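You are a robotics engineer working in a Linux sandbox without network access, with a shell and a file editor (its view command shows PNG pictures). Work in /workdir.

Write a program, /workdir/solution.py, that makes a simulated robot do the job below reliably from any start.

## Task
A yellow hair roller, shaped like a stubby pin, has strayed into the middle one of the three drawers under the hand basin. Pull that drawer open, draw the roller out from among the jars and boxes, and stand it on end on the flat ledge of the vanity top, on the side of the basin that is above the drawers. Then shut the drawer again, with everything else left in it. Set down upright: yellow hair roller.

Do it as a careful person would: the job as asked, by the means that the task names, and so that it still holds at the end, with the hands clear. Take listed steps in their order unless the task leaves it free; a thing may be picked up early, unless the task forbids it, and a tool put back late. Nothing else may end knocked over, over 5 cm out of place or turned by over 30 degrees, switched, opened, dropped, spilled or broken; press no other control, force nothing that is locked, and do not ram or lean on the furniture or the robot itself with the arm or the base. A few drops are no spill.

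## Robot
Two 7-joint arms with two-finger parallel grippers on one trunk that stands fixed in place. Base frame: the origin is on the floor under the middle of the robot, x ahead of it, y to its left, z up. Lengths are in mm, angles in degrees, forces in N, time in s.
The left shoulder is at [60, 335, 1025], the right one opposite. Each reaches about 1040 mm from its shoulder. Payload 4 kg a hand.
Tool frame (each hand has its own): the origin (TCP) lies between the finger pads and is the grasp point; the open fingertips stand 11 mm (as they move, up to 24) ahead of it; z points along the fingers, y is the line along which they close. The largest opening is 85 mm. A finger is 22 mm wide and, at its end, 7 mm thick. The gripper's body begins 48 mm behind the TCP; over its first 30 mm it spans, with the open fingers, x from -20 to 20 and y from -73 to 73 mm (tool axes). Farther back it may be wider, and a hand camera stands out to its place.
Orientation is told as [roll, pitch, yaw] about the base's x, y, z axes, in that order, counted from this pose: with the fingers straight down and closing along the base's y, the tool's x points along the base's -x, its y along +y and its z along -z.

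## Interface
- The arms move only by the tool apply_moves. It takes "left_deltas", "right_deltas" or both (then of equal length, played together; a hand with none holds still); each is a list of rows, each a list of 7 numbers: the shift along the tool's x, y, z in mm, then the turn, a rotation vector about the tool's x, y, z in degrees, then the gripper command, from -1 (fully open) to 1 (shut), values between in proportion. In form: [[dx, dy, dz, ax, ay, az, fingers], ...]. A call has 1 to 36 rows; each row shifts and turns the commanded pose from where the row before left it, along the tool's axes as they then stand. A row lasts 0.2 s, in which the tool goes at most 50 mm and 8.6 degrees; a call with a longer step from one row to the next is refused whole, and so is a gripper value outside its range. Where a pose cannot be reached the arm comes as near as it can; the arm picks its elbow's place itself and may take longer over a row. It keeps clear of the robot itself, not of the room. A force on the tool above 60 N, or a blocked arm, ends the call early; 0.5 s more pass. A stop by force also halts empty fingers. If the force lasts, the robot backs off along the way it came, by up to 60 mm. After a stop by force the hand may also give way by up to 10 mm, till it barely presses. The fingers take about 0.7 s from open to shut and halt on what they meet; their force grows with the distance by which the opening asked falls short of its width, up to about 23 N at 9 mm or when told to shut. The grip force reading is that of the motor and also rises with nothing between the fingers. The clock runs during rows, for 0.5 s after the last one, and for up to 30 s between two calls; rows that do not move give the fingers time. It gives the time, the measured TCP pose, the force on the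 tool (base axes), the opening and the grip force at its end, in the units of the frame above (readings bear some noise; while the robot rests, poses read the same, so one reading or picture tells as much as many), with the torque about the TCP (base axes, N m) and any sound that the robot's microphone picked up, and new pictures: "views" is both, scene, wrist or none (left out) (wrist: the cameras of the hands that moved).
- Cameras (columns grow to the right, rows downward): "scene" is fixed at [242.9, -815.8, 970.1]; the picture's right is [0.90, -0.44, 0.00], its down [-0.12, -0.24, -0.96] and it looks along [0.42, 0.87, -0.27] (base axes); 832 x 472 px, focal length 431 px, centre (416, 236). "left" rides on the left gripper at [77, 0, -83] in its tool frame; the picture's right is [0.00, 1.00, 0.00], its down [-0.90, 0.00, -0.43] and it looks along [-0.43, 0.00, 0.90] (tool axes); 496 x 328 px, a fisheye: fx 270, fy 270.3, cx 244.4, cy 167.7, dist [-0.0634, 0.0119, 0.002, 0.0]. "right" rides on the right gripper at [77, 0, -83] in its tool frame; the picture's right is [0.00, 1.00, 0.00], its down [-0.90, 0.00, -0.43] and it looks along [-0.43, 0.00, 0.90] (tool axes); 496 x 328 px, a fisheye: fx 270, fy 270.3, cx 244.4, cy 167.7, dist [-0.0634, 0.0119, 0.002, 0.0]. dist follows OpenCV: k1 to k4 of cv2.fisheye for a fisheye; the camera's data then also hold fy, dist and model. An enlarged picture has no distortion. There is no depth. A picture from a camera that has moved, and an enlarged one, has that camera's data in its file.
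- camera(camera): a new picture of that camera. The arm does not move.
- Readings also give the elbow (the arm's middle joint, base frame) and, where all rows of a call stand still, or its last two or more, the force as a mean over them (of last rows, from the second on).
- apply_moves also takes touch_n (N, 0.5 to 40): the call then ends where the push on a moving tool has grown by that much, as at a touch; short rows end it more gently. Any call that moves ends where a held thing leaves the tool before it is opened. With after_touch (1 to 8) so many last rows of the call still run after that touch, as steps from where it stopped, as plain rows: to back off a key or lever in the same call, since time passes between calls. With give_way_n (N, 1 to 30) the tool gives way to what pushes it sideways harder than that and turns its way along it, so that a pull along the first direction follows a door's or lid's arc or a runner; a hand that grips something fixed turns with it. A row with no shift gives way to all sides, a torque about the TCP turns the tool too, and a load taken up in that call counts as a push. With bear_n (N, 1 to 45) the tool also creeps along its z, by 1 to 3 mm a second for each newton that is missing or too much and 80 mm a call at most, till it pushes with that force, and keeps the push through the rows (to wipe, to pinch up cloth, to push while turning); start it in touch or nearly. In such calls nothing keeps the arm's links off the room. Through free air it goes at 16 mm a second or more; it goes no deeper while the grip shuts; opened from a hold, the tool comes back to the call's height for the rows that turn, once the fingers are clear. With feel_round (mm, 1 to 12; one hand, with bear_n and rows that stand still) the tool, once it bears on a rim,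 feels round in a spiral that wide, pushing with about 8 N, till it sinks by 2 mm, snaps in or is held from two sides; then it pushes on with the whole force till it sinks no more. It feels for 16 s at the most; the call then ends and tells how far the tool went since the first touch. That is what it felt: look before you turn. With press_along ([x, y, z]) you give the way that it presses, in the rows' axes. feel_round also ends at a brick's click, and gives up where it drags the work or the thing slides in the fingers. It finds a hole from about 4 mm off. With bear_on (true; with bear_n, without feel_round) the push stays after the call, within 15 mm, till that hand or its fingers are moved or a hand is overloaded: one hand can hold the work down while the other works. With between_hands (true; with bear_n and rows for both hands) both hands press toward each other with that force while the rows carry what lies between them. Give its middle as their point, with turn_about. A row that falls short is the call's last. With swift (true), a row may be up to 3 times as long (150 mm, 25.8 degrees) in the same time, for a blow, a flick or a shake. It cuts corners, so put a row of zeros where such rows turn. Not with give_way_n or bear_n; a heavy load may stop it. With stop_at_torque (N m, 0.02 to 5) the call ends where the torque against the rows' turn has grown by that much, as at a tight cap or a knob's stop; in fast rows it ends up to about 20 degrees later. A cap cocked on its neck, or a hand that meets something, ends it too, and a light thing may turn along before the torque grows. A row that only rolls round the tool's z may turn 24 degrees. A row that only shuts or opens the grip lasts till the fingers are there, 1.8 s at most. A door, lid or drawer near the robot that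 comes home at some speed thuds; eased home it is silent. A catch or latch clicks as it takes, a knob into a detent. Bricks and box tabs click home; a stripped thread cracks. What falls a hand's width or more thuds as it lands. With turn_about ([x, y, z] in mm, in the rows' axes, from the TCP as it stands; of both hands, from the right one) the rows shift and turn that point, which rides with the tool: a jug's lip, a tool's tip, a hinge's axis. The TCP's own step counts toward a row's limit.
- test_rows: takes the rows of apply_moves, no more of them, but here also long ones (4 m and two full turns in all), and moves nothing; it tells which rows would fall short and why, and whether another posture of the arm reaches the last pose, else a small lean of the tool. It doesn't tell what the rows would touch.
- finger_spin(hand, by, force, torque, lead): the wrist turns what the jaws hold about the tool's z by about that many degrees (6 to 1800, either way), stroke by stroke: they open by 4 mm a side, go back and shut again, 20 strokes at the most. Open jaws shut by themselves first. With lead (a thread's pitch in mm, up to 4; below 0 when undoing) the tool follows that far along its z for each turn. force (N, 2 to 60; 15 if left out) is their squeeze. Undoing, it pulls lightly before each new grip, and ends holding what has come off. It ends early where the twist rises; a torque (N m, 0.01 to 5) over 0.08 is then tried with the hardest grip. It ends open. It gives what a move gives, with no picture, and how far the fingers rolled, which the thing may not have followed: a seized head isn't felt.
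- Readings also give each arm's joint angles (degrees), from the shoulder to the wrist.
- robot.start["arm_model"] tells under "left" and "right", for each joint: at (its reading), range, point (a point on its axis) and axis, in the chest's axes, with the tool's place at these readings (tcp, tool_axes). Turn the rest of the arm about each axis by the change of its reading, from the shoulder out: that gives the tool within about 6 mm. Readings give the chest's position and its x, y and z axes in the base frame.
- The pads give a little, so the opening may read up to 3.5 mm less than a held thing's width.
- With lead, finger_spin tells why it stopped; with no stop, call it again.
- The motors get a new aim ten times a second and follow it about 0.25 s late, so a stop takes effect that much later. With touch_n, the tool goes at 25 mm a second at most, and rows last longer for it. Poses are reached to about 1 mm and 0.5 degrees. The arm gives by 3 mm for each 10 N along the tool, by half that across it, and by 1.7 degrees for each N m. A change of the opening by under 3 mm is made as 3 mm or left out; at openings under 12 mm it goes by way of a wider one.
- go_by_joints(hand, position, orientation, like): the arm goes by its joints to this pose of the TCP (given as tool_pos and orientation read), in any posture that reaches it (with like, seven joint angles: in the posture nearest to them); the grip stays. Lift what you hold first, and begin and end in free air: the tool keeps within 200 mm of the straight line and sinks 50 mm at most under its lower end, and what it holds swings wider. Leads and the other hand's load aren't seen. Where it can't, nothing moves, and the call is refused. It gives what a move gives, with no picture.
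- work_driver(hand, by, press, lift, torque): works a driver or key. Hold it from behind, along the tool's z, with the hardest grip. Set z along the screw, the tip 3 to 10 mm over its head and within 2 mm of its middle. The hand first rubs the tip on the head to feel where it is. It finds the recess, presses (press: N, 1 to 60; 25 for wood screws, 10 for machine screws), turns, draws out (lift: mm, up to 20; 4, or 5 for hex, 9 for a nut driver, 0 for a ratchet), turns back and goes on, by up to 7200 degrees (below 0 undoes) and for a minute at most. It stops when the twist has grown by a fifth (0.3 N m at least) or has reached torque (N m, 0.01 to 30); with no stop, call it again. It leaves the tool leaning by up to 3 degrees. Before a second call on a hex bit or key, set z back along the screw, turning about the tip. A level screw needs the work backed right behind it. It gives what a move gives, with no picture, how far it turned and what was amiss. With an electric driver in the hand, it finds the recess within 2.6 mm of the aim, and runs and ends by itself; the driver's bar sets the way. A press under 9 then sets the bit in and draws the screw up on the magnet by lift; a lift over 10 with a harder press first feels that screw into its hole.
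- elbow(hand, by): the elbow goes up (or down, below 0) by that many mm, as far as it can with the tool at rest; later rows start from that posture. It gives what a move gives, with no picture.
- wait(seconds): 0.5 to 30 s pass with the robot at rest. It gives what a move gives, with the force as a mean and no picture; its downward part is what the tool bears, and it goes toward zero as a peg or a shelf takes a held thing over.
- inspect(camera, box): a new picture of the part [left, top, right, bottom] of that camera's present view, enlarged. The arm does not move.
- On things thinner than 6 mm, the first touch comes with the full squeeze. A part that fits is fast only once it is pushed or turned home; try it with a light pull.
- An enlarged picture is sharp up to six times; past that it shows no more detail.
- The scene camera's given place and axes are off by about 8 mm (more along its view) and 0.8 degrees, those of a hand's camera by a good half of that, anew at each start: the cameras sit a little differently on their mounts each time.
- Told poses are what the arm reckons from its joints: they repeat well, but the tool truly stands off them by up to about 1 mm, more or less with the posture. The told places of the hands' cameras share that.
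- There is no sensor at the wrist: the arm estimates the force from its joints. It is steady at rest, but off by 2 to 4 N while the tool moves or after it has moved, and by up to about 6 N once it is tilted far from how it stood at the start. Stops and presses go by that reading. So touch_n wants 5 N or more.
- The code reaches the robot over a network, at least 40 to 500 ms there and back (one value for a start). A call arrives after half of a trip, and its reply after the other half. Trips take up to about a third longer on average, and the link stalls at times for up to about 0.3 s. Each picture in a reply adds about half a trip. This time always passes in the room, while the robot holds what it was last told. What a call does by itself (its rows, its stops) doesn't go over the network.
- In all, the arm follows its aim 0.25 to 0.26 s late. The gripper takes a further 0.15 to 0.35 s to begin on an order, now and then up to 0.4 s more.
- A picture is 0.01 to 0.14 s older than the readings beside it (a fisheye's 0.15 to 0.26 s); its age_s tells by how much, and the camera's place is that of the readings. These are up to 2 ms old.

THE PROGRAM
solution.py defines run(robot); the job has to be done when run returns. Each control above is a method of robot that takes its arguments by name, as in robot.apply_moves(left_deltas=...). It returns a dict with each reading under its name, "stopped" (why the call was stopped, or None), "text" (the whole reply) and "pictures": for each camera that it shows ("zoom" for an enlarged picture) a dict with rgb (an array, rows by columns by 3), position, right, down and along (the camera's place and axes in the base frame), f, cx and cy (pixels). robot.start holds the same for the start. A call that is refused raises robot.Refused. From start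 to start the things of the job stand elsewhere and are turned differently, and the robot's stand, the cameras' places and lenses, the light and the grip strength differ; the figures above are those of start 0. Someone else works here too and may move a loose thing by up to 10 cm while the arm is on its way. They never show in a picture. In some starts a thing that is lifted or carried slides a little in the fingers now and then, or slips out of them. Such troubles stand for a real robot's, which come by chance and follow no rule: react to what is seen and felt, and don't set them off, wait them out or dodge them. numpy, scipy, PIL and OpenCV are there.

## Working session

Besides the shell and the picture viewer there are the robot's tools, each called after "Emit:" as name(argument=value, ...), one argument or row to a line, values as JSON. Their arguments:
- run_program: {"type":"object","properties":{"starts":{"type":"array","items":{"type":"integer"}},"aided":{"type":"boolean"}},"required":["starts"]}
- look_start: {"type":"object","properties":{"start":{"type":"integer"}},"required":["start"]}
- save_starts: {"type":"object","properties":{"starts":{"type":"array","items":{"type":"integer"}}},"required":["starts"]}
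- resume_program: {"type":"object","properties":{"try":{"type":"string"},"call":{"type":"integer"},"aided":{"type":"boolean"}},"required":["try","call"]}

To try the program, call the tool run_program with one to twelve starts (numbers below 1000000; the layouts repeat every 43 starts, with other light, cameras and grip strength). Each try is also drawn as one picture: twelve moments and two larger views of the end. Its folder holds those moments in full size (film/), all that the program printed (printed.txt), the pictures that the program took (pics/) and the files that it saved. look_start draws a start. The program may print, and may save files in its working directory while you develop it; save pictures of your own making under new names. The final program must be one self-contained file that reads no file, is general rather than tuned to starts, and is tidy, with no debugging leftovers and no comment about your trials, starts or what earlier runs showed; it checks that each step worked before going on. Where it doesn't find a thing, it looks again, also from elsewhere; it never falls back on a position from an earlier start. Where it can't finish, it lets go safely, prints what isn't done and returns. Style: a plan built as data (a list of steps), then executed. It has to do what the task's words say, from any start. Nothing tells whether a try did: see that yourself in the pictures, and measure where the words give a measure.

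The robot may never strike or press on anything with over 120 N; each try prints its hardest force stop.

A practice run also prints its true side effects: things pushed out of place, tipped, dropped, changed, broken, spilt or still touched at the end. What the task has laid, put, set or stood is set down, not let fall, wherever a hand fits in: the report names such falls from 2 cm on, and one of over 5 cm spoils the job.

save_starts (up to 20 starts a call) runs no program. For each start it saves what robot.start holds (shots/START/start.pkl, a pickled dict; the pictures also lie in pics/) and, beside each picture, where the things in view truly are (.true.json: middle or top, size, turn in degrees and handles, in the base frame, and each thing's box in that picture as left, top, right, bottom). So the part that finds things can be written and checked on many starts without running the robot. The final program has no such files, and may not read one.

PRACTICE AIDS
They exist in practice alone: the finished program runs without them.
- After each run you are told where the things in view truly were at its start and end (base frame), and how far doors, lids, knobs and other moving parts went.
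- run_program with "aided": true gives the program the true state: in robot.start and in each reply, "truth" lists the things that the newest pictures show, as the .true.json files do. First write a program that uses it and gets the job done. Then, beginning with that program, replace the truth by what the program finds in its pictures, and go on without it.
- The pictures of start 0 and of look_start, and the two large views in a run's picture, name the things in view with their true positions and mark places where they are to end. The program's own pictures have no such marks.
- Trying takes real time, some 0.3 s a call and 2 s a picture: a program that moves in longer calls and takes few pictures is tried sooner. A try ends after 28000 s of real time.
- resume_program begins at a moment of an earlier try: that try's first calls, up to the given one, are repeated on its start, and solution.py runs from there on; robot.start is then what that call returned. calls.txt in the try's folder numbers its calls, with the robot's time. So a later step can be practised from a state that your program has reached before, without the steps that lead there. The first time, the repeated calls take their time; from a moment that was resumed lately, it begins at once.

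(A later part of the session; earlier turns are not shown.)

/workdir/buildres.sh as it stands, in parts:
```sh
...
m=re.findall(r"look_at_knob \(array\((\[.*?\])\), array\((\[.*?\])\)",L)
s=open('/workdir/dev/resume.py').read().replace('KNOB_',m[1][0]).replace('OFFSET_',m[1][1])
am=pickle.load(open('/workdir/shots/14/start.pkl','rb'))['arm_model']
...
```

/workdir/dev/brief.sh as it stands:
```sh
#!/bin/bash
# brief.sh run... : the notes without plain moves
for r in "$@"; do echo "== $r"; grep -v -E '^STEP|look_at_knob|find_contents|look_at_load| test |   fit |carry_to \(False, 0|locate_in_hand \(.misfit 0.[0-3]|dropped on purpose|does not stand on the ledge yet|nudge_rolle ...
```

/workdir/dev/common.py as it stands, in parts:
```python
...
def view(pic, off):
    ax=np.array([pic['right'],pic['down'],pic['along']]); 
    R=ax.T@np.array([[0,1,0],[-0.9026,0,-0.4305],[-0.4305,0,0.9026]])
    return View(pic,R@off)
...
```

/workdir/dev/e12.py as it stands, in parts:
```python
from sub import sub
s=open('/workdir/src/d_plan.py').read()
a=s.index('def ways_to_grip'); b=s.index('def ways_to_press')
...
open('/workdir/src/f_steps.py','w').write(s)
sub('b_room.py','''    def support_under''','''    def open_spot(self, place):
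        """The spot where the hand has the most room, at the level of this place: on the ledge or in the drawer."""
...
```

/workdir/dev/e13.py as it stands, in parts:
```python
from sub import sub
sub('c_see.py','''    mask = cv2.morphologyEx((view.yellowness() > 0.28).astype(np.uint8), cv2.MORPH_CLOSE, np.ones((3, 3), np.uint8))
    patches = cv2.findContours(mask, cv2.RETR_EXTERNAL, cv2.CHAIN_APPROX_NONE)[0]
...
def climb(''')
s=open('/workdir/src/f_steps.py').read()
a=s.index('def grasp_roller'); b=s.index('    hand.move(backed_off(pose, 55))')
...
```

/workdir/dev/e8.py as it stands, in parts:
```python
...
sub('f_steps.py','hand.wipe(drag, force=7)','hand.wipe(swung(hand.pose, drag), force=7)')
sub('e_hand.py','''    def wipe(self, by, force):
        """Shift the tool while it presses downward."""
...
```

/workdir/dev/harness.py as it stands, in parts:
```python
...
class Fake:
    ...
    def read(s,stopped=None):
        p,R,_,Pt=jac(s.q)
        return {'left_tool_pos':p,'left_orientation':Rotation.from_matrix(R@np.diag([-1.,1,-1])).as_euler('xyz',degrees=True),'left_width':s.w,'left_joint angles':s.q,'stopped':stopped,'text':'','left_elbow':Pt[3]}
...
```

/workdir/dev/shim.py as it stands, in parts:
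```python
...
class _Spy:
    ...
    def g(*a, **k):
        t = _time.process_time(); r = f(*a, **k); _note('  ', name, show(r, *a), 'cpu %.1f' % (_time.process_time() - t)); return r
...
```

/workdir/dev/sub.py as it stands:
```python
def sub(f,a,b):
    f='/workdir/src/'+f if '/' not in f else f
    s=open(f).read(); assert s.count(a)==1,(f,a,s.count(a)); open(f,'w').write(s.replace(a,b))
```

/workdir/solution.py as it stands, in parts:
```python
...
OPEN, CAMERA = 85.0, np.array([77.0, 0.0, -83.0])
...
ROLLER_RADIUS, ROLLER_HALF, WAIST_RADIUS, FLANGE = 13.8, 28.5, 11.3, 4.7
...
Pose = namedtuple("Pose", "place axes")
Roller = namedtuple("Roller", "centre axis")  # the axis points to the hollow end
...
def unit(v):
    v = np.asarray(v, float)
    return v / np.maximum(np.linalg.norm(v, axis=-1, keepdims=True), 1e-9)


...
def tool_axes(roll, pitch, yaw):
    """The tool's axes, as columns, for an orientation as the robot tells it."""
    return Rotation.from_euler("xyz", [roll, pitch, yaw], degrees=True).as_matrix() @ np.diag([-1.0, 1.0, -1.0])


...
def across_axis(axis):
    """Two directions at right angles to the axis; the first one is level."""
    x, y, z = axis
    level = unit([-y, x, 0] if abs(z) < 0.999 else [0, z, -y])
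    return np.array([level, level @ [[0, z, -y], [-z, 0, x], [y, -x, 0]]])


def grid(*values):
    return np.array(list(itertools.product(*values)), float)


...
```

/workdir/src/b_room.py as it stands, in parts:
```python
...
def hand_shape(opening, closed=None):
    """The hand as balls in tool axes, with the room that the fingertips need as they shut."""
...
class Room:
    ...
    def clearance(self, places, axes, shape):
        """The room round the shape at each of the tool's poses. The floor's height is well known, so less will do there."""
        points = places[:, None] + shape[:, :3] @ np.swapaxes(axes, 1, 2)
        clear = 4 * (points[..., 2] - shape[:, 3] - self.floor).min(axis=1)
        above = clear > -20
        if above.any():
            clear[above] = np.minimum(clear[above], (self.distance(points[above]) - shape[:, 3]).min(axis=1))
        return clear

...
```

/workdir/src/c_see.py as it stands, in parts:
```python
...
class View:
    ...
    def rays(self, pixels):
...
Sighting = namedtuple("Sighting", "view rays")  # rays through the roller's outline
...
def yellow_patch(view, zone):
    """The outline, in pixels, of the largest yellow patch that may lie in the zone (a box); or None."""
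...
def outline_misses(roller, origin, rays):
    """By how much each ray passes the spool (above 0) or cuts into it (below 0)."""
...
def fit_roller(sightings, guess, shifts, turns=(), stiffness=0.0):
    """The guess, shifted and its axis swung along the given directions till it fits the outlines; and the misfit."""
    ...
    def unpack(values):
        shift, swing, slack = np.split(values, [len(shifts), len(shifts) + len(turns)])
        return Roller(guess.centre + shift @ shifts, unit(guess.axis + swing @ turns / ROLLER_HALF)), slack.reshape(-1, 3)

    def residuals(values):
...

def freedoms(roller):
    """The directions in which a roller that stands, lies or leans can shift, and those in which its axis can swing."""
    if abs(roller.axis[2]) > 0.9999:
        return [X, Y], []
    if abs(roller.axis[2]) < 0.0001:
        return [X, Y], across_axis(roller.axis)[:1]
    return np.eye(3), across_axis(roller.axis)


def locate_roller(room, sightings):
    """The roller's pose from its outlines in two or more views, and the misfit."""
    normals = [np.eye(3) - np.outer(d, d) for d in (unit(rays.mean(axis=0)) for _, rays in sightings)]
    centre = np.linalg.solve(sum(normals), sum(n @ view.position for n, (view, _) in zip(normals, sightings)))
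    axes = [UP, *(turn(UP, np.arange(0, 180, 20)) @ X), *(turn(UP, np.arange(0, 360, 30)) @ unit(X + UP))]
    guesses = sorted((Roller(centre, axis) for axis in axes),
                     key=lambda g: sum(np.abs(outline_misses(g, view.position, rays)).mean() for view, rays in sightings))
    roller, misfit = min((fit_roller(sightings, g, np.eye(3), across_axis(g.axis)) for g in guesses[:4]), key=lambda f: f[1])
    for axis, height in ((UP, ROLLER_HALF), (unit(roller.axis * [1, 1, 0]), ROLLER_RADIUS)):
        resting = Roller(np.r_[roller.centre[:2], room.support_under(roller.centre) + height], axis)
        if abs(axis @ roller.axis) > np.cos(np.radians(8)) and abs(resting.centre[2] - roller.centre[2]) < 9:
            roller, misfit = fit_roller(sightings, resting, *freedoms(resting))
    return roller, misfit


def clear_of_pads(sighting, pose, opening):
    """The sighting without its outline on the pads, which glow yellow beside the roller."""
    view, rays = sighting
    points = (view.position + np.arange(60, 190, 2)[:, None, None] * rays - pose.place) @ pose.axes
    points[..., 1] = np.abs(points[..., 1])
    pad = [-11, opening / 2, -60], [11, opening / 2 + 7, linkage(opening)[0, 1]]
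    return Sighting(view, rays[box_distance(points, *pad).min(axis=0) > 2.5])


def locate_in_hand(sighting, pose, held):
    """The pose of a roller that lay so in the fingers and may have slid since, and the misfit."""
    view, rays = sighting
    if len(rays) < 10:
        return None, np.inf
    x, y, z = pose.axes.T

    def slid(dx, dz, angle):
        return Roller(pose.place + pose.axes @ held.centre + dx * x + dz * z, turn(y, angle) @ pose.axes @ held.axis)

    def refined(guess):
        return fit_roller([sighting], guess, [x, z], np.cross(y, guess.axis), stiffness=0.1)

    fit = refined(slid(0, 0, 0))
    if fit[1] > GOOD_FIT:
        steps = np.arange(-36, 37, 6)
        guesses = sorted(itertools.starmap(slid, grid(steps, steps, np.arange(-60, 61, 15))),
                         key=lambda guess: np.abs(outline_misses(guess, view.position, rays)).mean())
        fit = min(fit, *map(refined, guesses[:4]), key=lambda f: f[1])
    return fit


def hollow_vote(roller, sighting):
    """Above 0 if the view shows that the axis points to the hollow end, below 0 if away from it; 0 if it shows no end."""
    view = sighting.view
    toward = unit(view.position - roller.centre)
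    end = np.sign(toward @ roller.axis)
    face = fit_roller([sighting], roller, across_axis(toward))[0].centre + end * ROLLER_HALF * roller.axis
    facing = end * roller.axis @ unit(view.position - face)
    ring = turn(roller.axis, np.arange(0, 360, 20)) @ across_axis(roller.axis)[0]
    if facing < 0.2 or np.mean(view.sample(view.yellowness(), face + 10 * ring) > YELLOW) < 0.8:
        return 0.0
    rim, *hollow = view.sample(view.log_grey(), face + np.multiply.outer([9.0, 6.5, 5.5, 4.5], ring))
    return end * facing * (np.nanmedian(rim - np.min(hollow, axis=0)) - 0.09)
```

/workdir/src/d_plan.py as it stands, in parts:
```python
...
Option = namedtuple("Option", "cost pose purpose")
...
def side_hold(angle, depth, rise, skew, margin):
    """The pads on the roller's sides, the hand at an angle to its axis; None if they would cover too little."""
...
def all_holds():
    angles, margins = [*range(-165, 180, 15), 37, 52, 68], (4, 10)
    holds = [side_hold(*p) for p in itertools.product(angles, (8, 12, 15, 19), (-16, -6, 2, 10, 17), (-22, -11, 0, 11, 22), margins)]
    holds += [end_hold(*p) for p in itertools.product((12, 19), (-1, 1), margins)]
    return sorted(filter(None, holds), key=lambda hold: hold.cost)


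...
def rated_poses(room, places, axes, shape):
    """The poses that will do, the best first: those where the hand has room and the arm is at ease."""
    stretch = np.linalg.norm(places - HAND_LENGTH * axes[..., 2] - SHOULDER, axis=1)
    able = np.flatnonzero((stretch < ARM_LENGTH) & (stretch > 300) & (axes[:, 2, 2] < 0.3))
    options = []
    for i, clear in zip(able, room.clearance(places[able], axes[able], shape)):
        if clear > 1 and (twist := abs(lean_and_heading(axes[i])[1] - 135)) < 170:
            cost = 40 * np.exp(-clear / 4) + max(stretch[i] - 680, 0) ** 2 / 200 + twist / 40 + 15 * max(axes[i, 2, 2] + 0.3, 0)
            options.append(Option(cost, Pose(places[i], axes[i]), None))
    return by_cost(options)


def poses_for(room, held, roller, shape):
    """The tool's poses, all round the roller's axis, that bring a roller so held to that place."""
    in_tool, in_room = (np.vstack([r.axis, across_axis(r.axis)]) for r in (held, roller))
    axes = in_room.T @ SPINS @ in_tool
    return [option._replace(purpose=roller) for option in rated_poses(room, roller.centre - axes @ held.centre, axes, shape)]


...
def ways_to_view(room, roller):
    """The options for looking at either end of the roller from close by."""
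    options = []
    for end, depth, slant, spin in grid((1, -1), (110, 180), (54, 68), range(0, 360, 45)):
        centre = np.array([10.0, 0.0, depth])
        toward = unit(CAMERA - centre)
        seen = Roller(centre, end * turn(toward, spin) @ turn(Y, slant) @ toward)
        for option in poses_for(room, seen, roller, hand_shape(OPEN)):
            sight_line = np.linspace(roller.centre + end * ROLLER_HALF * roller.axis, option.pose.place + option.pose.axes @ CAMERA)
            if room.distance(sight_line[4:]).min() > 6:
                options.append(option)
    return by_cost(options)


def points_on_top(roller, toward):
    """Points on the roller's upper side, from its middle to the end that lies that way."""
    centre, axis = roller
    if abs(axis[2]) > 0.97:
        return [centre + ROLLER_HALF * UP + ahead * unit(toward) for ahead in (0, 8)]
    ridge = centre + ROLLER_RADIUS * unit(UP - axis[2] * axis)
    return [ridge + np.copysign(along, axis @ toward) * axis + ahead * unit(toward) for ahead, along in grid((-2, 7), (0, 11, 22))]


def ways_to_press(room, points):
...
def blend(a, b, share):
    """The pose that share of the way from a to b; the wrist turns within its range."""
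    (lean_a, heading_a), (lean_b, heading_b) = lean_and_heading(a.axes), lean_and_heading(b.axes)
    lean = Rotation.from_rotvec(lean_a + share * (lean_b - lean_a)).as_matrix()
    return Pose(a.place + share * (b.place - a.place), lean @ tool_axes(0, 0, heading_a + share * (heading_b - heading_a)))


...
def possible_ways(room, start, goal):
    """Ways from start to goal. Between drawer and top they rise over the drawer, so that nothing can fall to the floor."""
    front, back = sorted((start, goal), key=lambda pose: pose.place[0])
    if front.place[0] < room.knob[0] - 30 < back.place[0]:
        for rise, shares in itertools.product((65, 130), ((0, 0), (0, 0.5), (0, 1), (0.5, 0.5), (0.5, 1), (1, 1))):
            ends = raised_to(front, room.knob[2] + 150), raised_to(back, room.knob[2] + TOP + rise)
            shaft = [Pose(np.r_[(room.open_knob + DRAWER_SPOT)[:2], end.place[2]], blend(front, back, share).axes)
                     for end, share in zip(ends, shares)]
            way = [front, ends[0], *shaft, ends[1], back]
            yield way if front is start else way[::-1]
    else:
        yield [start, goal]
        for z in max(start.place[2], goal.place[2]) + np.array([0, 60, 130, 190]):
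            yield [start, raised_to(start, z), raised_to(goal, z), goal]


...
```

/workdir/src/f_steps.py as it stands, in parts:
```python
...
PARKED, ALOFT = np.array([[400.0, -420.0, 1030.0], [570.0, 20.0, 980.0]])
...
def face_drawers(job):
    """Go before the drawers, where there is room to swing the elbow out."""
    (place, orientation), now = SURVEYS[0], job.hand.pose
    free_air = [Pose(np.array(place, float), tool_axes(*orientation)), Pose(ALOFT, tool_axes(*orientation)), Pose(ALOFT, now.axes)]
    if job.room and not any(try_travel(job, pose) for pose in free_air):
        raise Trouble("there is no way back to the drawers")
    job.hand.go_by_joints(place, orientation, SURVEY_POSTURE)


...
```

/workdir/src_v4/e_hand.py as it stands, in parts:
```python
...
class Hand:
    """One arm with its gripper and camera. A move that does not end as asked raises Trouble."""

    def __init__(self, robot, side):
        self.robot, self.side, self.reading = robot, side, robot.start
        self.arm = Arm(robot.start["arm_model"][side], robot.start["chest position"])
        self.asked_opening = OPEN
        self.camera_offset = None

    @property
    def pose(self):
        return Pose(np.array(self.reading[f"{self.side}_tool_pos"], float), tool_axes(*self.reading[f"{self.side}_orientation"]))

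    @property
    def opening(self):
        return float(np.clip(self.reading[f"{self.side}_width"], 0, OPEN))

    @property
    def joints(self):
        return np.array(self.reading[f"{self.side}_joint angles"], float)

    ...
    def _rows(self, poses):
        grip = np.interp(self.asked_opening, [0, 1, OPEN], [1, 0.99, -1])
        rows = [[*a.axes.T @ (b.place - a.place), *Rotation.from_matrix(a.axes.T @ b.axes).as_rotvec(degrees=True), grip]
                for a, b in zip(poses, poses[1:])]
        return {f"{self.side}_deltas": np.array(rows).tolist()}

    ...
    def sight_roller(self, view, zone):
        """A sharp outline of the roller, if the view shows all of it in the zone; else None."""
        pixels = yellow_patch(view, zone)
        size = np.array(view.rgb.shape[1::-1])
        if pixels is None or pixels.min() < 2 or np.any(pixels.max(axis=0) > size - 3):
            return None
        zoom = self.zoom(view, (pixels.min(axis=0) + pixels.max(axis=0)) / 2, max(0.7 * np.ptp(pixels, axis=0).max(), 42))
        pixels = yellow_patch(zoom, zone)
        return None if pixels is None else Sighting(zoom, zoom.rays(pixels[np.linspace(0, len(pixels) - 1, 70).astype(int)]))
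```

```bash
cd /workdir; cp -r src src_v5; cat > /tmp/tidy.py <<'EOF'
import sys; sys.path.insert(0,'/workdir/dev')
from sub import sub
sub('b_room.py','''        """The room round the shape at each of the tool's poses. The floor's height is well known, so less will do there."""''',
'''        """The room round the shape at each of the tool's poses. Over the floor, known well, less will do."""''')
sub('c_see.py','''        shift, swing, slack = np.split(values, [len(shifts), len(shifts) + len(turns)])
        return Roller(guess.centre + shift @ shifts, unit(guess.axis + swing @ turns / ROLLER_HALF)), slack.reshape(-1, 3)
''','''        shift, swing, slacks = np.split(values, [len(shifts), len(shifts) + len(turns)])
        axis = unit(guess.axis + swing @ turns / ROLLER_HALF)
        return Roller(guess.centre + shift @ shifts, axis), slacks.reshape(-1, 3)
''')
sub('c_see.py','''    guesses = sorted((Roller(centre, axis) for axis in axes),
                     key=lambda g: sum(np.abs(outline_misses(g, view.position, rays)).mean() for view, rays in sightings))
    roller, misfit = min((fit_roller(sightings, g, np.eye(3), across_axis(g.axis)) for g in guesses[:4]), key=lambda f: f[1])
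''','''    guesses = likeliest([Roller(centre, axis) for axis in axes], sightings)
    roller, misfit = best_fit(fit_roller(sightings, guess, np.eye(3), across_axis(guess.axis)) for guess in guesses)
''')
sub('c_see.py','''def freedoms(roller):
    """The directions in which a roller that stands, lies or leans can shift, and those in which its axis can swing."""
''','''def likeliest(guesses, sightings):
    """The few guesses that come nearest to the outlines."""
    def misses(guess):
        return sum(np.abs(outline_misses(guess, view.position, rays)).mean() for view, rays in sightings)

    return sorted(guesses, key=misses)[:4]


def best_fit(fits):
    return min(fits, key=lambda fit: fit[1])


def freedoms(roller):
    """The directions in which a roller that stands, lies or leans can shift, and those in which its axis can swing."""
''')
sub('c_see.py','''    view, rays = sighting
    if len(rays) < 10:
        return None, np.inf
''','''    if len(sighting.rays) < 10:
        return None, np.inf
''')
sub('c_see.py','''        guesses = sorted(itertools.starmap(slid, grid(steps, steps, np.arange(-60, 61, 15))),
                         key=lambda guess: np.abs(outline_misses(guess, view.position, rays)).mean())
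        fit = min(fit, *map(refined, guesses[:4]), key=lambda f: f[1])
''','''        guesses = likeliest(itertools.starmap(slid, grid(steps, steps, np.arange(-60, 61, 15))), [sighting])
        fit = best_fit([fit, *map(refined, guesses)])
''')
sub('c_see.py','''    """Above 0 if the view shows that the axis points to the hollow end, below 0 if away from it; 0 if it shows no end."""''',
'''    """Above 0 if the view shows the axis pointing to the hollow end, below 0 if away; 0 if it shows no end."""''')
sub('d_plan.py','''    holds = [side_hold(*p) for p in itertools.product(angles, (8, 12, 15, 19), (-16, -6, 2, 10, 17), (-22, -11, 0, 11, 22), margins)]
''','''    depths, rises, skews = (8, 12, 15, 19), (-16, -6, 2, 10, 17), (-22, -11, 0, 11, 22)
    holds = [side_hold(*p) for p in itertools.product(angles, depths, rises, skews, margins)]
''')
sub('d_plan.py','''            cost = 40 * np.exp(-clear / 4) + max(stretch[i] - 680, 0) ** 2 / 200 + twist / 40 + 15 * max(axes[i, 2, 2] + 0.3, 0)
            options.append(Option(cost, Pose(places[i], axes[i]), None))
''','''            strain = max(stretch[i] - 680, 0) ** 2 / 200 + twist / 40 + 15 * max(axes[i, 2, 2] + 0.3, 0)
            options.append(Option(40 * np.exp(-clear / 4) + strain, Pose(places[i], axes[i]), None))
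''')
sub('d_plan.py','''    return [option._replace(purpose=roller) for option in rated_poses(room, roller.centre - axes @ held.centre, axes, shape)]
''','''    places = roller.centre - axes @ held.centre
    return [option._replace(purpose=roller) for option in rated_poses(room, places, axes, shape)]
''')
sub('d_plan.py','''        for option in poses_for(room, seen, roller, hand_shape(OPEN)):
            sight_line = np.linspace(roller.centre + end * ROLLER_HALF * roller.axis, option.pose.place + option.pose.axes @ CAMERA)
''','''        face = roller.centre + end * ROLLER_HALF * roller.axis
        for option in poses_for(room, seen, roller, hand_shape(OPEN)):
            sight_line = np.linspace(face, option.pose.place + option.pose.axes @ CAMERA)
''')
sub('d_plan.py','''    return [ridge + np.copysign(along, axis @ toward) * axis + ahead * unit(toward) for ahead, along in grid((-2, 7), (0, 11, 22))]
''','''    return [ridge + np.copysign(along, axis @ toward) * axis + ahead * unit(toward)
            for ahead, along in grid((-2, 7), (0, 11, 22))]
''')
sub('d_plan.py','''    return Pose(a.place + share * (b.place - a.place), lean @ tool_axes(0, 0, heading_a + share * (heading_b - heading_a)))
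''','''    heading = heading_a + share * (heading_b - heading_a)
    return Pose(a.place + share * (b.place - a.place), lean @ tool_axes(0, 0, heading))
''')
sub('d_plan.py','''    """Ways from start to goal. Between drawer and top they rise over the drawer, so that nothing can fall to the floor."""''',
'''    """Ways from start to goal. Between drawer and top they rise over the drawer, not over the room's floor."""''')
sub('e_hand.py','''        return Pose(np.array(self.reading[f"{self.side}_tool_pos"], float), tool_axes(*self.reading[f"{self.side}_orientation"]))
''','''        return Pose(self._read("tool_pos"), tool_axes(*self._read("orientation")))
''')
sub('e_hand.py','''    @property
    def pose(self):''','''    def _read(self, name):
        return np.array(self.reading[f"{self.side}_{name}"], float)

    @property
    def pose(self):''')
sub('e_hand.py','''float(np.clip(self.reading[f"{self.side}_width"], 0, OPEN))''','''float(np.clip(self._read("width"), 0, OPEN))''')
sub('e_hand.py','''np.array(self.reading[f"{self.side}_joint angles"], float)''','''self._read("joint angles")''')
sub('e_hand.py','''        rows = [[*a.axes.T @ (b.place - a.place), *Rotation.from_matrix(a.axes.T @ b.axes).as_rotvec(degrees=True), grip]
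                for a, b in zip(poses, poses[1:])]
''','''        rows = [[*a.axes.T @ (b.place - a.place), *Rotation.from_matrix(a.axes.T @ b.axes).as_rotvec(degrees=True),
                 grip] for a, b in zip(poses, poses[1:])]
''')
sub('e_hand.py','''        zoom = self.zoom(view, (pixels.min(axis=0) + pixels.max(axis=0)) / 2, max(0.7 * np.ptp(pixels, axis=0).max(), 42))
        pixels = yellow_patch(zoom, zone)
        return None if pixels is None else Sighting(zoom, zoom.rays(pixels[np.linspace(0, len(pixels) - 1, 70).astype(int)]))
''','''        low, high = pixels.min(axis=0), pixels.max(axis=0)
        zoom = self.zoom(view, (low + high) / 2, max(0.7 * (high - low).max(), 42))
        pixels = yellow_patch(zoom, zone)
        if pixels is None:
            return None
        return Sighting(zoom, zoom.rays(pixels[np.linspace(0, len(pixels) - 1, 70).astype(int)]))
''')
sub('f_steps.py','''    free_air = [Pose(np.array(place, float), tool_axes(*orientation)), Pose(ALOFT, tool_axes(*orientation)), Pose(ALOFT, now.axes)]
''','''    survey = Pose(np.array(place, float), tool_axes(*orientation))
    free_air = [survey, Pose(ALOFT, survey.axes), Pose(ALOFT, now.axes)]
''')
EOF
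python3 /tmp/tidy.py; awk 'length>120{print FILENAME": "FNR": "length}' src/*.py; ./build.sh; python3 -m pyflakes solution.py 2>&1 | head; python3 - <<'EOF'
import re,ast
s=open('/workdir/solution.py').read()
t=ast.parse(s)
names=set()
for n in ast.walk(t):
    if isinstance(n,(ast.FunctionDef,ast.ClassDef)): names.add(n.name)
    if isinstance(n,ast.Name) and isinstance(n.ctx,ast.Store): names.add(n.id)
    if isinstance(n,ast.Attribute) and isinstance(n.ctx,ast.Store): names.add(n.attr)
for n in sorted(names):
    if len(re.findall(r'\b'+n+r'\b',s))<2: print('unused',n)
EOF
./build.sh dev/shim.py
```

```text
1216 solution.py
python3.13: No module named pyflakes
unused run
1267 solution.py
```

Emit:
run_program(
  starts=[24,25,26,27,28,29,30,31],
  aided=false,
)

```text
start 24: the program ran to its end; ended at 149 s after 82 calls; force stops 0; side effects: none; picture: runs/032_start24/film.png
truly, at the start (base frame, mm): vanity second drawer middle [813.0, 57.0, 344.0], slid to 0.0 (shut 0.0, open 288.0); vanity top top [881.0, -73.0, 780.0], turned -90.0 degrees
truly, at the end (base frame, mm): vanity second drawer middle [813.0, 57.0, 344.0], slid to 0.0 (shut 0.0, open 288.0); yellow hair roller middle [752.0, -65.0, 808.0], turned 79.0 degrees; vanity top top [881.0, -73.0, 780.0], turned -90.0 degrees; vanity top drawer middle [802.0, 57.0, 541.0], slid to 0.0 (shut 0.0, open 288.0); dental floss middle [852.0, 67.0, 507.0], turned -90.0 degrees; rose soap middle [864.0, 158.0, 510.0], turned -89.0 degrees; vanity door middle [682.0, 409.0, 372.0], turned to 0.0 degrees (shut 0.0, open 92.0)
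truly, parts that move: vanity second drawer slides from 0 (shut) to 288 (open) mm: 0 at the start, 0 to 288 on the way, 0 at the end; vanity top drawer slides from 0 (shut) to 288 (open) mm: 0 at the start, 0 to 0 on the way, 0 at the end; vanity door turns from 0 (shut) to 92 (open) degrees: 0 at the start, 0 to 0 on the way, 0 at the end; vanity lowest drawer slides from 0 (shut) to 288 (open) mm: 0 at the start, 0 to 0 on the way, 0 at the end; basin mixer lever turns from 0 (shut) to 26 (open) degrees: -0 at the start, -0 to -0 on the way, -0 at the end
The roller stands on the ledge and the drawer is shut.

start 25: the program ran to its end; ended at 112 s after 81 calls; force stops 0; side effects: none; picture: runs/032_start25/film.png
truly, at the start (base frame, mm): vanity second drawer middle [863.0, 7.0, 344.0], slid to 0.0 (shut 0.0, open 288.0); vanity top top [931.0, -123.0, 780.0], turned -90.0 degrees
truly, at the end (base frame, mm): vanity second drawer middle [863.0, 7.0, 344.0], slid to 0.0 (shut 0.0, open 288.0); yellow hair roller middle [803.0, -113.0, 808.0], turned 80.0 degrees; vanity top top [931.0, -123.0, 780.0], turned -90.0 degrees; vanity top drawer middle [852.0, 7.0, 541.0], slid to 0.0 (shut 0.0, open 288.0); vanity door middle [732.0, 359.0, 372.0], turned to 0.0 degrees (shut 0.0, open 92.0)
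truly, parts that move: vanity second drawer slides from 0 (shut) to 288 (open) mm: 0 at the start, 0 to 288 on the way, 0 at the end; vanity top drawer slides from 0 (shut) to 288 (open) mm: 0 at the start, 0 to 0 on the way, 0 at the end; vanity door turns from 0 (shut) to 92 (open) degrees: 0 at the start, 0 to 0 on the way, 0 at the end; vanity lowest drawer slides from 0 (shut) to 288 (open) mm: 0 at the start, 0 to 0 on the way, 0 at the end; basin mixer lever turns from 0 (shut) to 26 (open) degrees: -0 at the start, -0 to -0 on the way, -0 at the end
The roller stands on the ledge and the drawer is shut.

start 26: the program ran to its end; ended at 115 s after 81 calls; force stops 0; side effects: none; picture: runs/032_start26/film.png
truly, at the start (base frame, mm): vanity second drawer middle [863.0, 57.0, 344.0], slid to 0.0 (shut 0.0, open 288.0); vanity top top [931.0, -73.0, 780.0], turned -90.0 degrees
truly, at the end (base frame, mm): vanity second drawer middle [863.0, 57.0, 344.0], slid to 0.0 (shut 0.0, open 288.0); yellow hair roller middle [802.0, -62.0, 808.0], turned 105.0 degrees; vanity top top [931.0, -73.0, 780.0], turned -90.0 degrees; vanity top drawer middle [852.0, 57.0, 541.0], slid to 0.0 (shut 0.0, open 288.0); vanity door middle [732.0, 409.0, 372.0], turned to 0.0 degrees (shut 0.0, open 92.0)
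truly, parts that move: vanity second drawer slides from 0 (shut) to 288 (open) mm: 0 at the start, 0 to 288 on the way, 0 at the end; vanity top drawer slides from 0 (shut) to 288 (open) mm: 0 at the start, 0 to 0 on the way, 0 at the end; vanity door turns from 0 (shut) to 92 (open) degrees: 0 at the start, 0 to 0 on the way, 0 at the end; vanity lowest drawer slides from 0 (shut) to 288 (open) mm: 0 at the start, 0 to 0 on the way, 0 at the end; basin mixer lever turns from 0 (shut) to 26 (open) degrees: -0 at the start, -0 to -0 on the way, -0 at the end
The roller stands on the ledge and the drawer is shut.

start 27: the program ran to its end; ended at 112 s after 81 calls; force stops 0; side effects: none; picture: runs/032_start27/film.png
truly, at the start (base frame, mm): vanity second drawer middle [863.0, 57.0, 344.0], slid to 0.0 (shut 0.0, open 288.0); vanity top top [931.0, -73.0, 780.0], turned -90.0 degrees
truly, at the end (base frame, mm): vanity second drawer middle [863.0, 57.0, 344.0], slid to 0.0 (shut 0.0, open 288.0); yellow hair roller middle [803.0, -62.0, 808.0], turned 52.0 degrees; vanity top top [931.0, -73.0, 780.0], turned -90.0 degrees; vanity top drawer middle [852.0, 57.0, 541.0], slid to 0.0 (shut 0.0, open 288.0); dental floss middle [902.0, 67.0, 507.0], turned -90.0 degrees; vanity door middle [732.0, 409.0, 372.0], turned to 0.0 degrees (shut 0.0, open 92.0)
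truly, parts that move: vanity second drawer slides from 0 (shut) to 288 (open) mm: 0 at the start, 0 to 288 on the way, 0 at the end; vanity top drawer slides from 0 (shut) to 288 (open) mm: 0 at the start, 0 to 0 on the way, 0 at the end; vanity door turns from 0 (shut) to 92 (open) degrees: 0 at the start, 0 to 0 on the way, 0 at the end; vanity lowest drawer slides from 0 (shut) to 288 (open) mm: 0 at the start, 0 to 0 on the way, 0 at the end; basin mixer lever turns from 0 (shut) to 26 (open) degrees: -0 at the start, -0 to -0 on the way, -0 at the end
The roller stands on the ledge and the drawer is shut.

start 28: the program ran to its end; ended at 104 s after 81 calls; force stops 0; side effects: none; picture: runs/032_start28/film.png
truly, at the start (base frame, mm): vanity second drawer middle [863.0, 7.0, 344.0], slid to 0.0 (shut 0.0, open 288.0); vanity top top [931.0, -123.0, 780.0], turned -90.0 degrees
truly, at the end (base frame, mm): vanity second drawer middle [863.0, 7.0, 344.0], slid to 0.0 (shut 0.0, open 288.0); yellow hair roller middle [802.0, -111.0, 808.0], turned 46.0 degrees; vanity top top [931.0, -123.0, 780.0], turned -90.0 degrees; vanity top drawer middle [852.0, 7.0, 541.0], slid to 0.0 (shut 0.0, open 288.0); vanity door middle [732.0, 359.0, 372.0], turned to 0.0 degrees (shut 0.0, open 92.0)
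truly, parts that move: vanity second drawer slides from 0 (shut) to 288 (open) mm: 0 at the start, 0 to 288 on the way, 0 at the end; vanity top drawer slides from 0 (shut) to 288 (open) mm: 0 at the start, 0 to 0 on the way, 0 at the end; vanity door turns from 0 (shut) to 92 (open) degrees: 0 at the start, 0 to 0 on the way, 0 at the end; vanity lowest drawer slides from 0 (shut) to 288 (open) mm: 0 at the start, 0 to 0 on the way, 0 at the end; basin mixer lever turns from 0 (shut) to 26 (open) degrees: -0 at the start, -0 to -0 on the way, -0 at the end
The roller stands on the ledge and the drawer is shut.

start 29: the program ran to its end; ended at 164 s after 113 calls; force stops 0; side effects: none; picture: runs/032_start29/film.png
truly, at the start (base frame, mm): vanity second drawer middle [863.0, 107.0, 344.0], slid to 0.0 (shut 0.0, open 288.0); vanity top top [931.0, -23.0, 780.0], turned -90.0 degrees
truly, at the end (base frame, mm): vanity second drawer middle [863.0, 107.0, 344.0], slid to 0.0 (shut 0.0, open 288.0); yellow hair roller middle [804.0, -14.0, 808.0], turned -158.0 degrees; vanity top top [931.0, -23.0, 780.0], turned -90.0 degrees; vanity top drawer middle [852.0, 107.0, 541.0], slid to 0.0 (shut 0.0, open 288.0); vanity door middle [732.0, 459.0, 372.0], turned to 0.0 degrees (shut 0.0, open 92.0)
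truly, parts that move: vanity second drawer slides from 0 (shut) to 288 (open) mm: 0 at the start, 0 to 288 on the way, 0 at the end; vanity top drawer slides from 0 (shut) to 288 (open) mm: 0 at the start, 0 to 0 on the way, 0 at the end; vanity door turns from 0 (shut) to 92 (open) degrees: 0 at the start, 0 to 0 on the way, 0 at the end; vanity lowest drawer slides from 0 (shut) to 288 (open) mm: 0 at the start, 0 to 0 on the way, 0 at the end; basin mixer lever turns from 0 (shut) to 26 (open) degrees: -0 at the start, -0 to -0 on the way, -0 at the end
Could not carry it to the ledge: stopped in row 13 (left hand): the held thing left the tool; the commanded pose is now the measured one.
The roller stands on the ledge and the drawer is shut.

start 30: the program ran to its end; ended at 114 s after 81 calls; force stops 0; side effects: none; picture: runs/032_start30/film.png
truly, at the start (base frame, mm): vanity second drawer middle [863.0, 107.0, 344.0], slid to 0.0 (shut 0.0, open 288.0); vanity top top [931.0, -23.0, 780.0], turned -90.0 degrees
truly, at the end (base frame, mm): vanity second drawer middle [863.0, 107.0, 344.0], slid to 0.0 (shut 0.0, open 288.0); yellow hair roller middle [803.0, -12.0, 808.0], turned -143.0 degrees; vanity top top [931.0, -23.0, 780.0], turned -90.0 degrees; vanity top drawer middle [852.0, 107.0, 541.0], slid to 0.0 (shut 0.0, open 288.0); vanity door middle [732.0, 459.0, 372.0], turned to 0.0 degrees (shut 0.0, open 92.0)
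truly, parts that move: vanity second drawer slides from 0 (shut) to 288 (open) mm: 0 at the start, 0 to 288 on the way, 0 at the end; vanity top drawer slides from 0 (shut) to 288 (open) mm: 0 at the start, 0 to 0 on the way, 0 at the end; vanity door turns from 0 (shut) to 92 (open) degrees: 0 at the start, 0 to 0 on the way, 0 at the end; vanity lowest drawer slides from 0 (shut) to 288 (open) mm: 0 at the start, 0 to 0 on the way, 0 at the end; basin mixer lever turns from 0 (shut) to 26 (open) degrees: -0 at the start, -0 to -0 on the way, -0 at the end
The roller stands on the ledge and the drawer is shut.

start 31: the program ran to its end; ended at 111 s after 81 calls; force stops 0; side effects: none; picture: runs/032_start31/film.png
truly, at the start (base frame, mm): vanity second drawer middle [813.0, 57.0, 344.0], slid to 0.0 (shut 0.0, open 288.0); vanity top top [881.0, -73.0, 780.0], turned -90.0 degrees
truly, at the end (base frame, mm): vanity second drawer middle [813.0, 57.0, 344.0], slid to 0.0 (shut 0.0, open 288.0); yellow hair roller middle [755.0, -64.0, 808.0], turned -49.0 degrees; vanity top top [881.0, -73.0, 780.0], turned -90.0 degrees; vanity top drawer middle [802.0, 57.0, 541.0], slid to 0.0 (shut 0.0, open 288.0); vanity door middle [682.0, 409.0, 372.0], turned to 0.0 degrees (shut 0.0, open 92.0)
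truly, parts that move: vanity second drawer slides from 0 (shut) to 288 (open) mm: 0 at the start, 0 to 288 on the way, 0 at the end; vanity top drawer slides from 0 (shut) to 288 (open) mm: 0 at the start, 0 to 0 on the way, 0 at the end; vanity door turns from 0 (shut) to 92 (open) degrees: 0 at the start, 0 to 0 on the way, 0 at the end; vanity lowest drawer slides from 0 (shut) to 288 (open) mm: 0 at the start, 0 to 0 on the way, 0 at the end; basin mixer lever turns from 0 (shut) to 26 (open) degrees: -0 at the start, -0 to -0 on the way, -0 at the end
The roller stands on the ledge and the drawer is shut.
```

View /workdir/runs/032_start29/film.png

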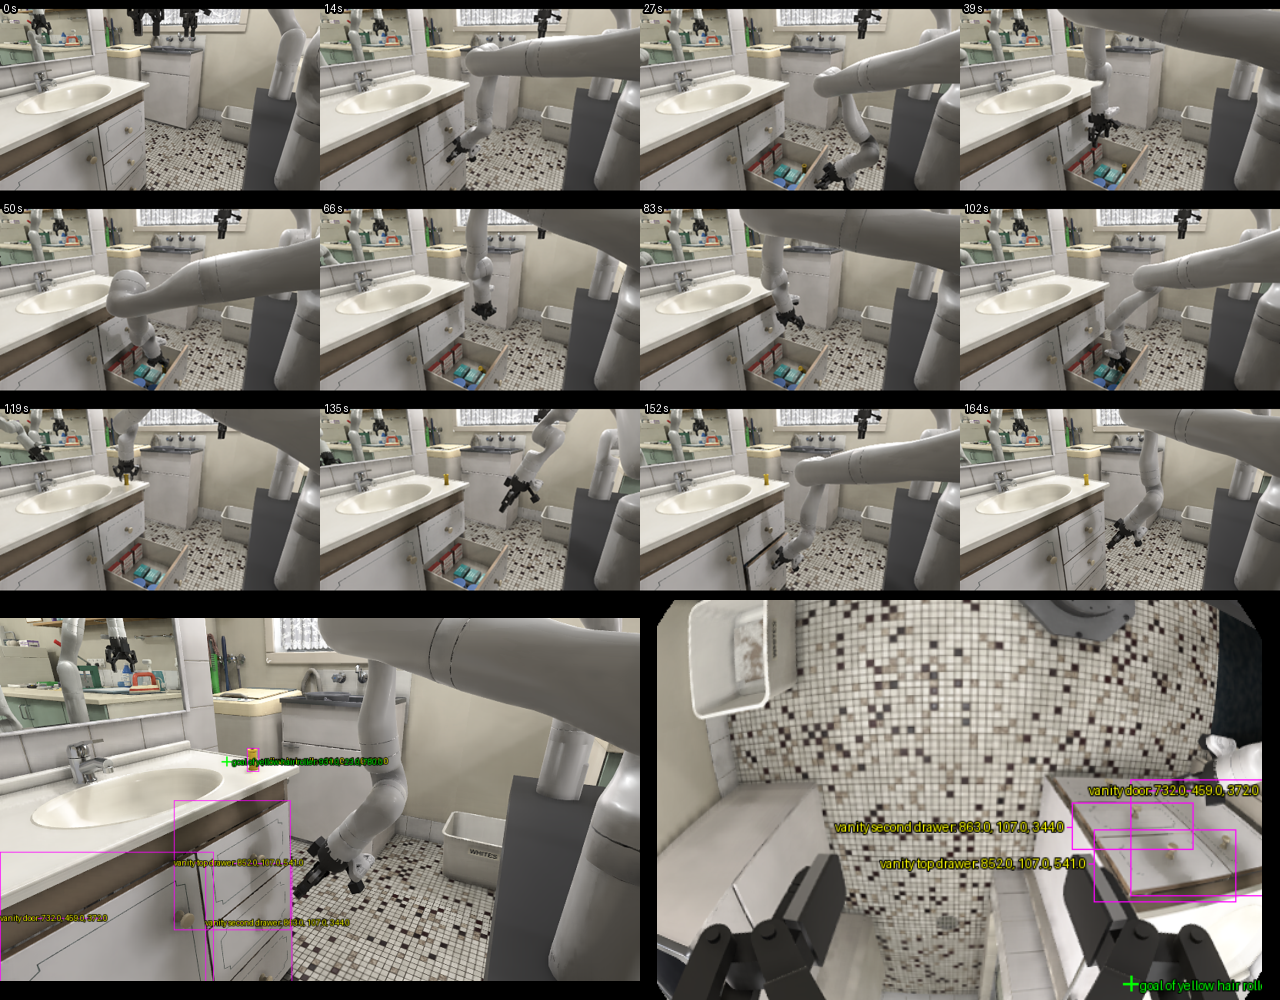

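```bash
cd /workdir; W=150 dev/brief.sh 032_start{24,25,26,27,28,29,30,31}
```

```text
== 032_start24
 loc a[ 0 0 100], rel, [139, -115, -52], 0.31, 3, TRUE, None) 
 hold c[-1. 0. 13] a[ 50 0 -87], open 48 cost 1, clear, ([21.])) 
 to c[752 -63 808] a[ 0 0 100] [-22., -21., 0.], head 135)) 
 loc a[ 0 0 100], rel, [394, -119, 438], 0.26, 2, TRUE, None) 
== 032_start25
 loc a[ 0 0 100], rel, [123, -122, -52], 0.28, 3, TRUE, None) 
 hold c[-6. 0. 20.] a[ 60 0 -80], open 48 cost 4, clear, ([9])) 
 to c[ 802 -113 808] a[ 0 0 100] [-26., -26., 0.], head 135)) 
 loc a[ 0 0 100], rel, [392, -120, 438], 0.20, 2, TRUE, None) 
== 032_start26
 loc a[ 0 0 100], rel, [141, -111, -52], 0.23, 3, TRUE, None) 
 hold c[-1 0. 13] a[ 60 0 -80], open 48 cost 1, clear, ([15])) 
 to c[801 -63 808] a[ 0 0 100] [-25., -25., 0.], head 135)) 
 loc a[ 0 0 100], rel, [395, -118, 438], 0.21, 2, TRUE, None) 
== 032_start27
 loc a[ 0 0 100], rel, [143, -85, -52], 0.31, 3, TRUE, None) 
 hold c[-1. 0. 13] a[ 50 0 -87], open 48 cost 1, clear, ([16])) 
 to c[801. -62 808] a[ 0 0 100] [-19., -24., 0.], head 143)) 
 loc a[ 0 0 100], rel, [393, -118, 438], 0.28, 2, TRUE, None) 
== 032_start28
 loc a[ 0 0 100], rel, [135, -96, -52], 0.27, 3, TRUE, None) 
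 hold c[-6. 0. 16.] a[ 60 0 -80], open 48 cost 3, clear, ([16])) 
 to c[ 801 -112 808] a[ 0 0 100] [-27., -27., 0.], head 135)) 
 loc a[ 0 0 100], rel, [394, -117, 438], 0.28, 2, TRUE, None) 
== 032_start29
 loc a[ 0 0 100], rel, [140, -89, -52], 0.37, 3, TRUE, None) 
 hold c[-5. 0. 16] a[ 50 0 -87], open 48 cost 3, clear, ([14])) 
 hold c[-5. 0. 16] a[ 50 0 -87], open 48 cost 3, clear, ([15])) 
FAILED carry it to the ledge : stopped in row 13 the held thing left the tool
 loc a[ 9 57 82], rel, [147, -79, -52], 0.30, 3, TRUE, None) 
 hold c[-1. 0. 13] a[ 50 0 -87], open 48 cost 1, clear, ([9])) 
 to c[802 -13 808] a[ 0 0 100] [-22., -22., 0.], head 135)) 
 loc a[ 0 0 100], rel, [394, -118, 438], 0.20, 2, TRUE, None) 
== 032_start30
 loc a[ 0 0 100], rel, [106, -85, -52], 0.41, 3, TRUE, None) 
 hold c[-5. 0. 16] a[ 50 0 -87], open 48 cost 3, clear, ([12])) 
 to c[801 -12 808] a[ 0 0 100] [-22., -21., 0.], head 135)) 
 loc a[ 0 0 100], rel, [393, -118, 438], 0.30, 2, TRUE, None) 
== 032_start31
 loc a[ 0 0 100], rel, [135, -107, -52], 0.25, 3, TRUE, None) 
 hold c[-1. 0. 13] a[ 50 0 -87], open 48 cost 1, clear, ([21])) 
 to c[752 -62 808] a[ 0 0 100] [-21., -21., 0.], head 135)) 
 loc a[ 0 0 100], rel, [397, -119, 438], 0.25, 2, TRUE, None) 
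```

```bash
cd /workdir; ls runs/032_start30 runs/032_start30/pics; cat runs/032_start30/pics/$(ls runs/032_start30/pics | grep zoom | grep json | head -1); grep look_at_knob runs/032_start30/notes.txt | cut -c1-140; ls dev; ls runs | wc -l
```

```text
runs/032_start30:
calls.txt
film
film.png
notes.txt
pics
printed.txt
solution.py

runs/032_start30/pics:
000_left.json
000_left.png
000_right.json
000_right.png
000_scene.json
000_scene.png
004_left.json
004_left.png
006_left.json
006_left.png
007_left.json
007_left.png
008_zoom.json
008_zoom.png
010_left.json
010_left.png
011_zoom.json
011_zoom.png
023_left.json
023_left.png
024_zoom.json
024_zoom.png
028_left.json
028_left.png
029_zoom.json
029_zoom.png
033_left.json
033_left.png
034_zoom.json
034_zoom.png
038_left.json
038_left.png
039_zoom.json
039_zoom.png
044_left.json
044_left.png
045_zoom.json
045_zoom.png
051_left.json
051_left.png
052_zoom.json
052_zoom.png
056_left.json
056_left.png
057_zoom.json
057_zoom.png
065_left.json
065_left.png
066_zoom.json
066_zoom.png
070_left.json
070_left.png
071_zoom.json
071_zoom.png
078_left.json
078_left.png
079_zoom.json
079_zoom.png
081_left.json
081_left.png
082_zoom.json
082_zoom.png
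095_left.json
095_left.png
096_zoom.json
096_zoom.png
{"position": [443.9, 110.1, 584.7], "right": [-0.0033, 1.0, 0.0037], "down": [0.4912, -0.0016, 0.871], "along": [0.871, 0.0047, -0.4912], "f": 853.5, "cx": 268.3, "cy": 427.4, "age_s": 0.171}   look_at_knob (array([697.1, 110. , 371. ]), array([ 2.6,  3.5, -1.2]), 'TRUE', None) cpu 0.2
   look_at_knob (array([696.1, 108.4, 371. ]), array([ 2.6,  3.5, -1.2]), 'TRUE', None) cpu 0.0
   look_at_knob (array([408.4, 108.1, 371. ]), array([ 2.6,  3.5, -1.2]), 'TRUE', None) cpu 0.0
   look_at_knob (array([407.6, 110.4, 371. ]), array([ 2.6,  3.5, -1.2]), 'TRUE', None) cpu 0.0
   look_at_knob (array([408.9, 108.5, 371. ]), array([ 2.6,  3.5, -1.2]), 'TRUE', None) cpu 0.0
   look_at_knob (array([697.1, 108.6, 371. ]), array([ 2.6,  3.5, -1.2]), 'TRUE', None) cpu 0.0
brief.sh
common.py
cur.py
data.py
drops.py
e1.py
e10.py
e11.py
e12.py
e13.py
e2.py
e3.py
e4.py
e5.py
e6.py
e7.py
e8.py
e9.py
exp1.py
exp2.py
exp3.py
fmap.py
follow.py
geo.py
harness.py
harness2.py
js.py
kin.py
lay.py
lib.py
mont.py
out.png
resume.py
shim.py
sub.py
t1.py
t10.py
t11.py
t12.py
t13.py
t14.py
t15.py
t2.py
t3.py
t4.py
t5.py
t6.py
t7.py
t8.py
t9.py
test_k3.py
test_knob.py
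test_lying.py
test_map.py
test_roller.py
test_see2.py
test_shape.py
test_yellow.py
107
```

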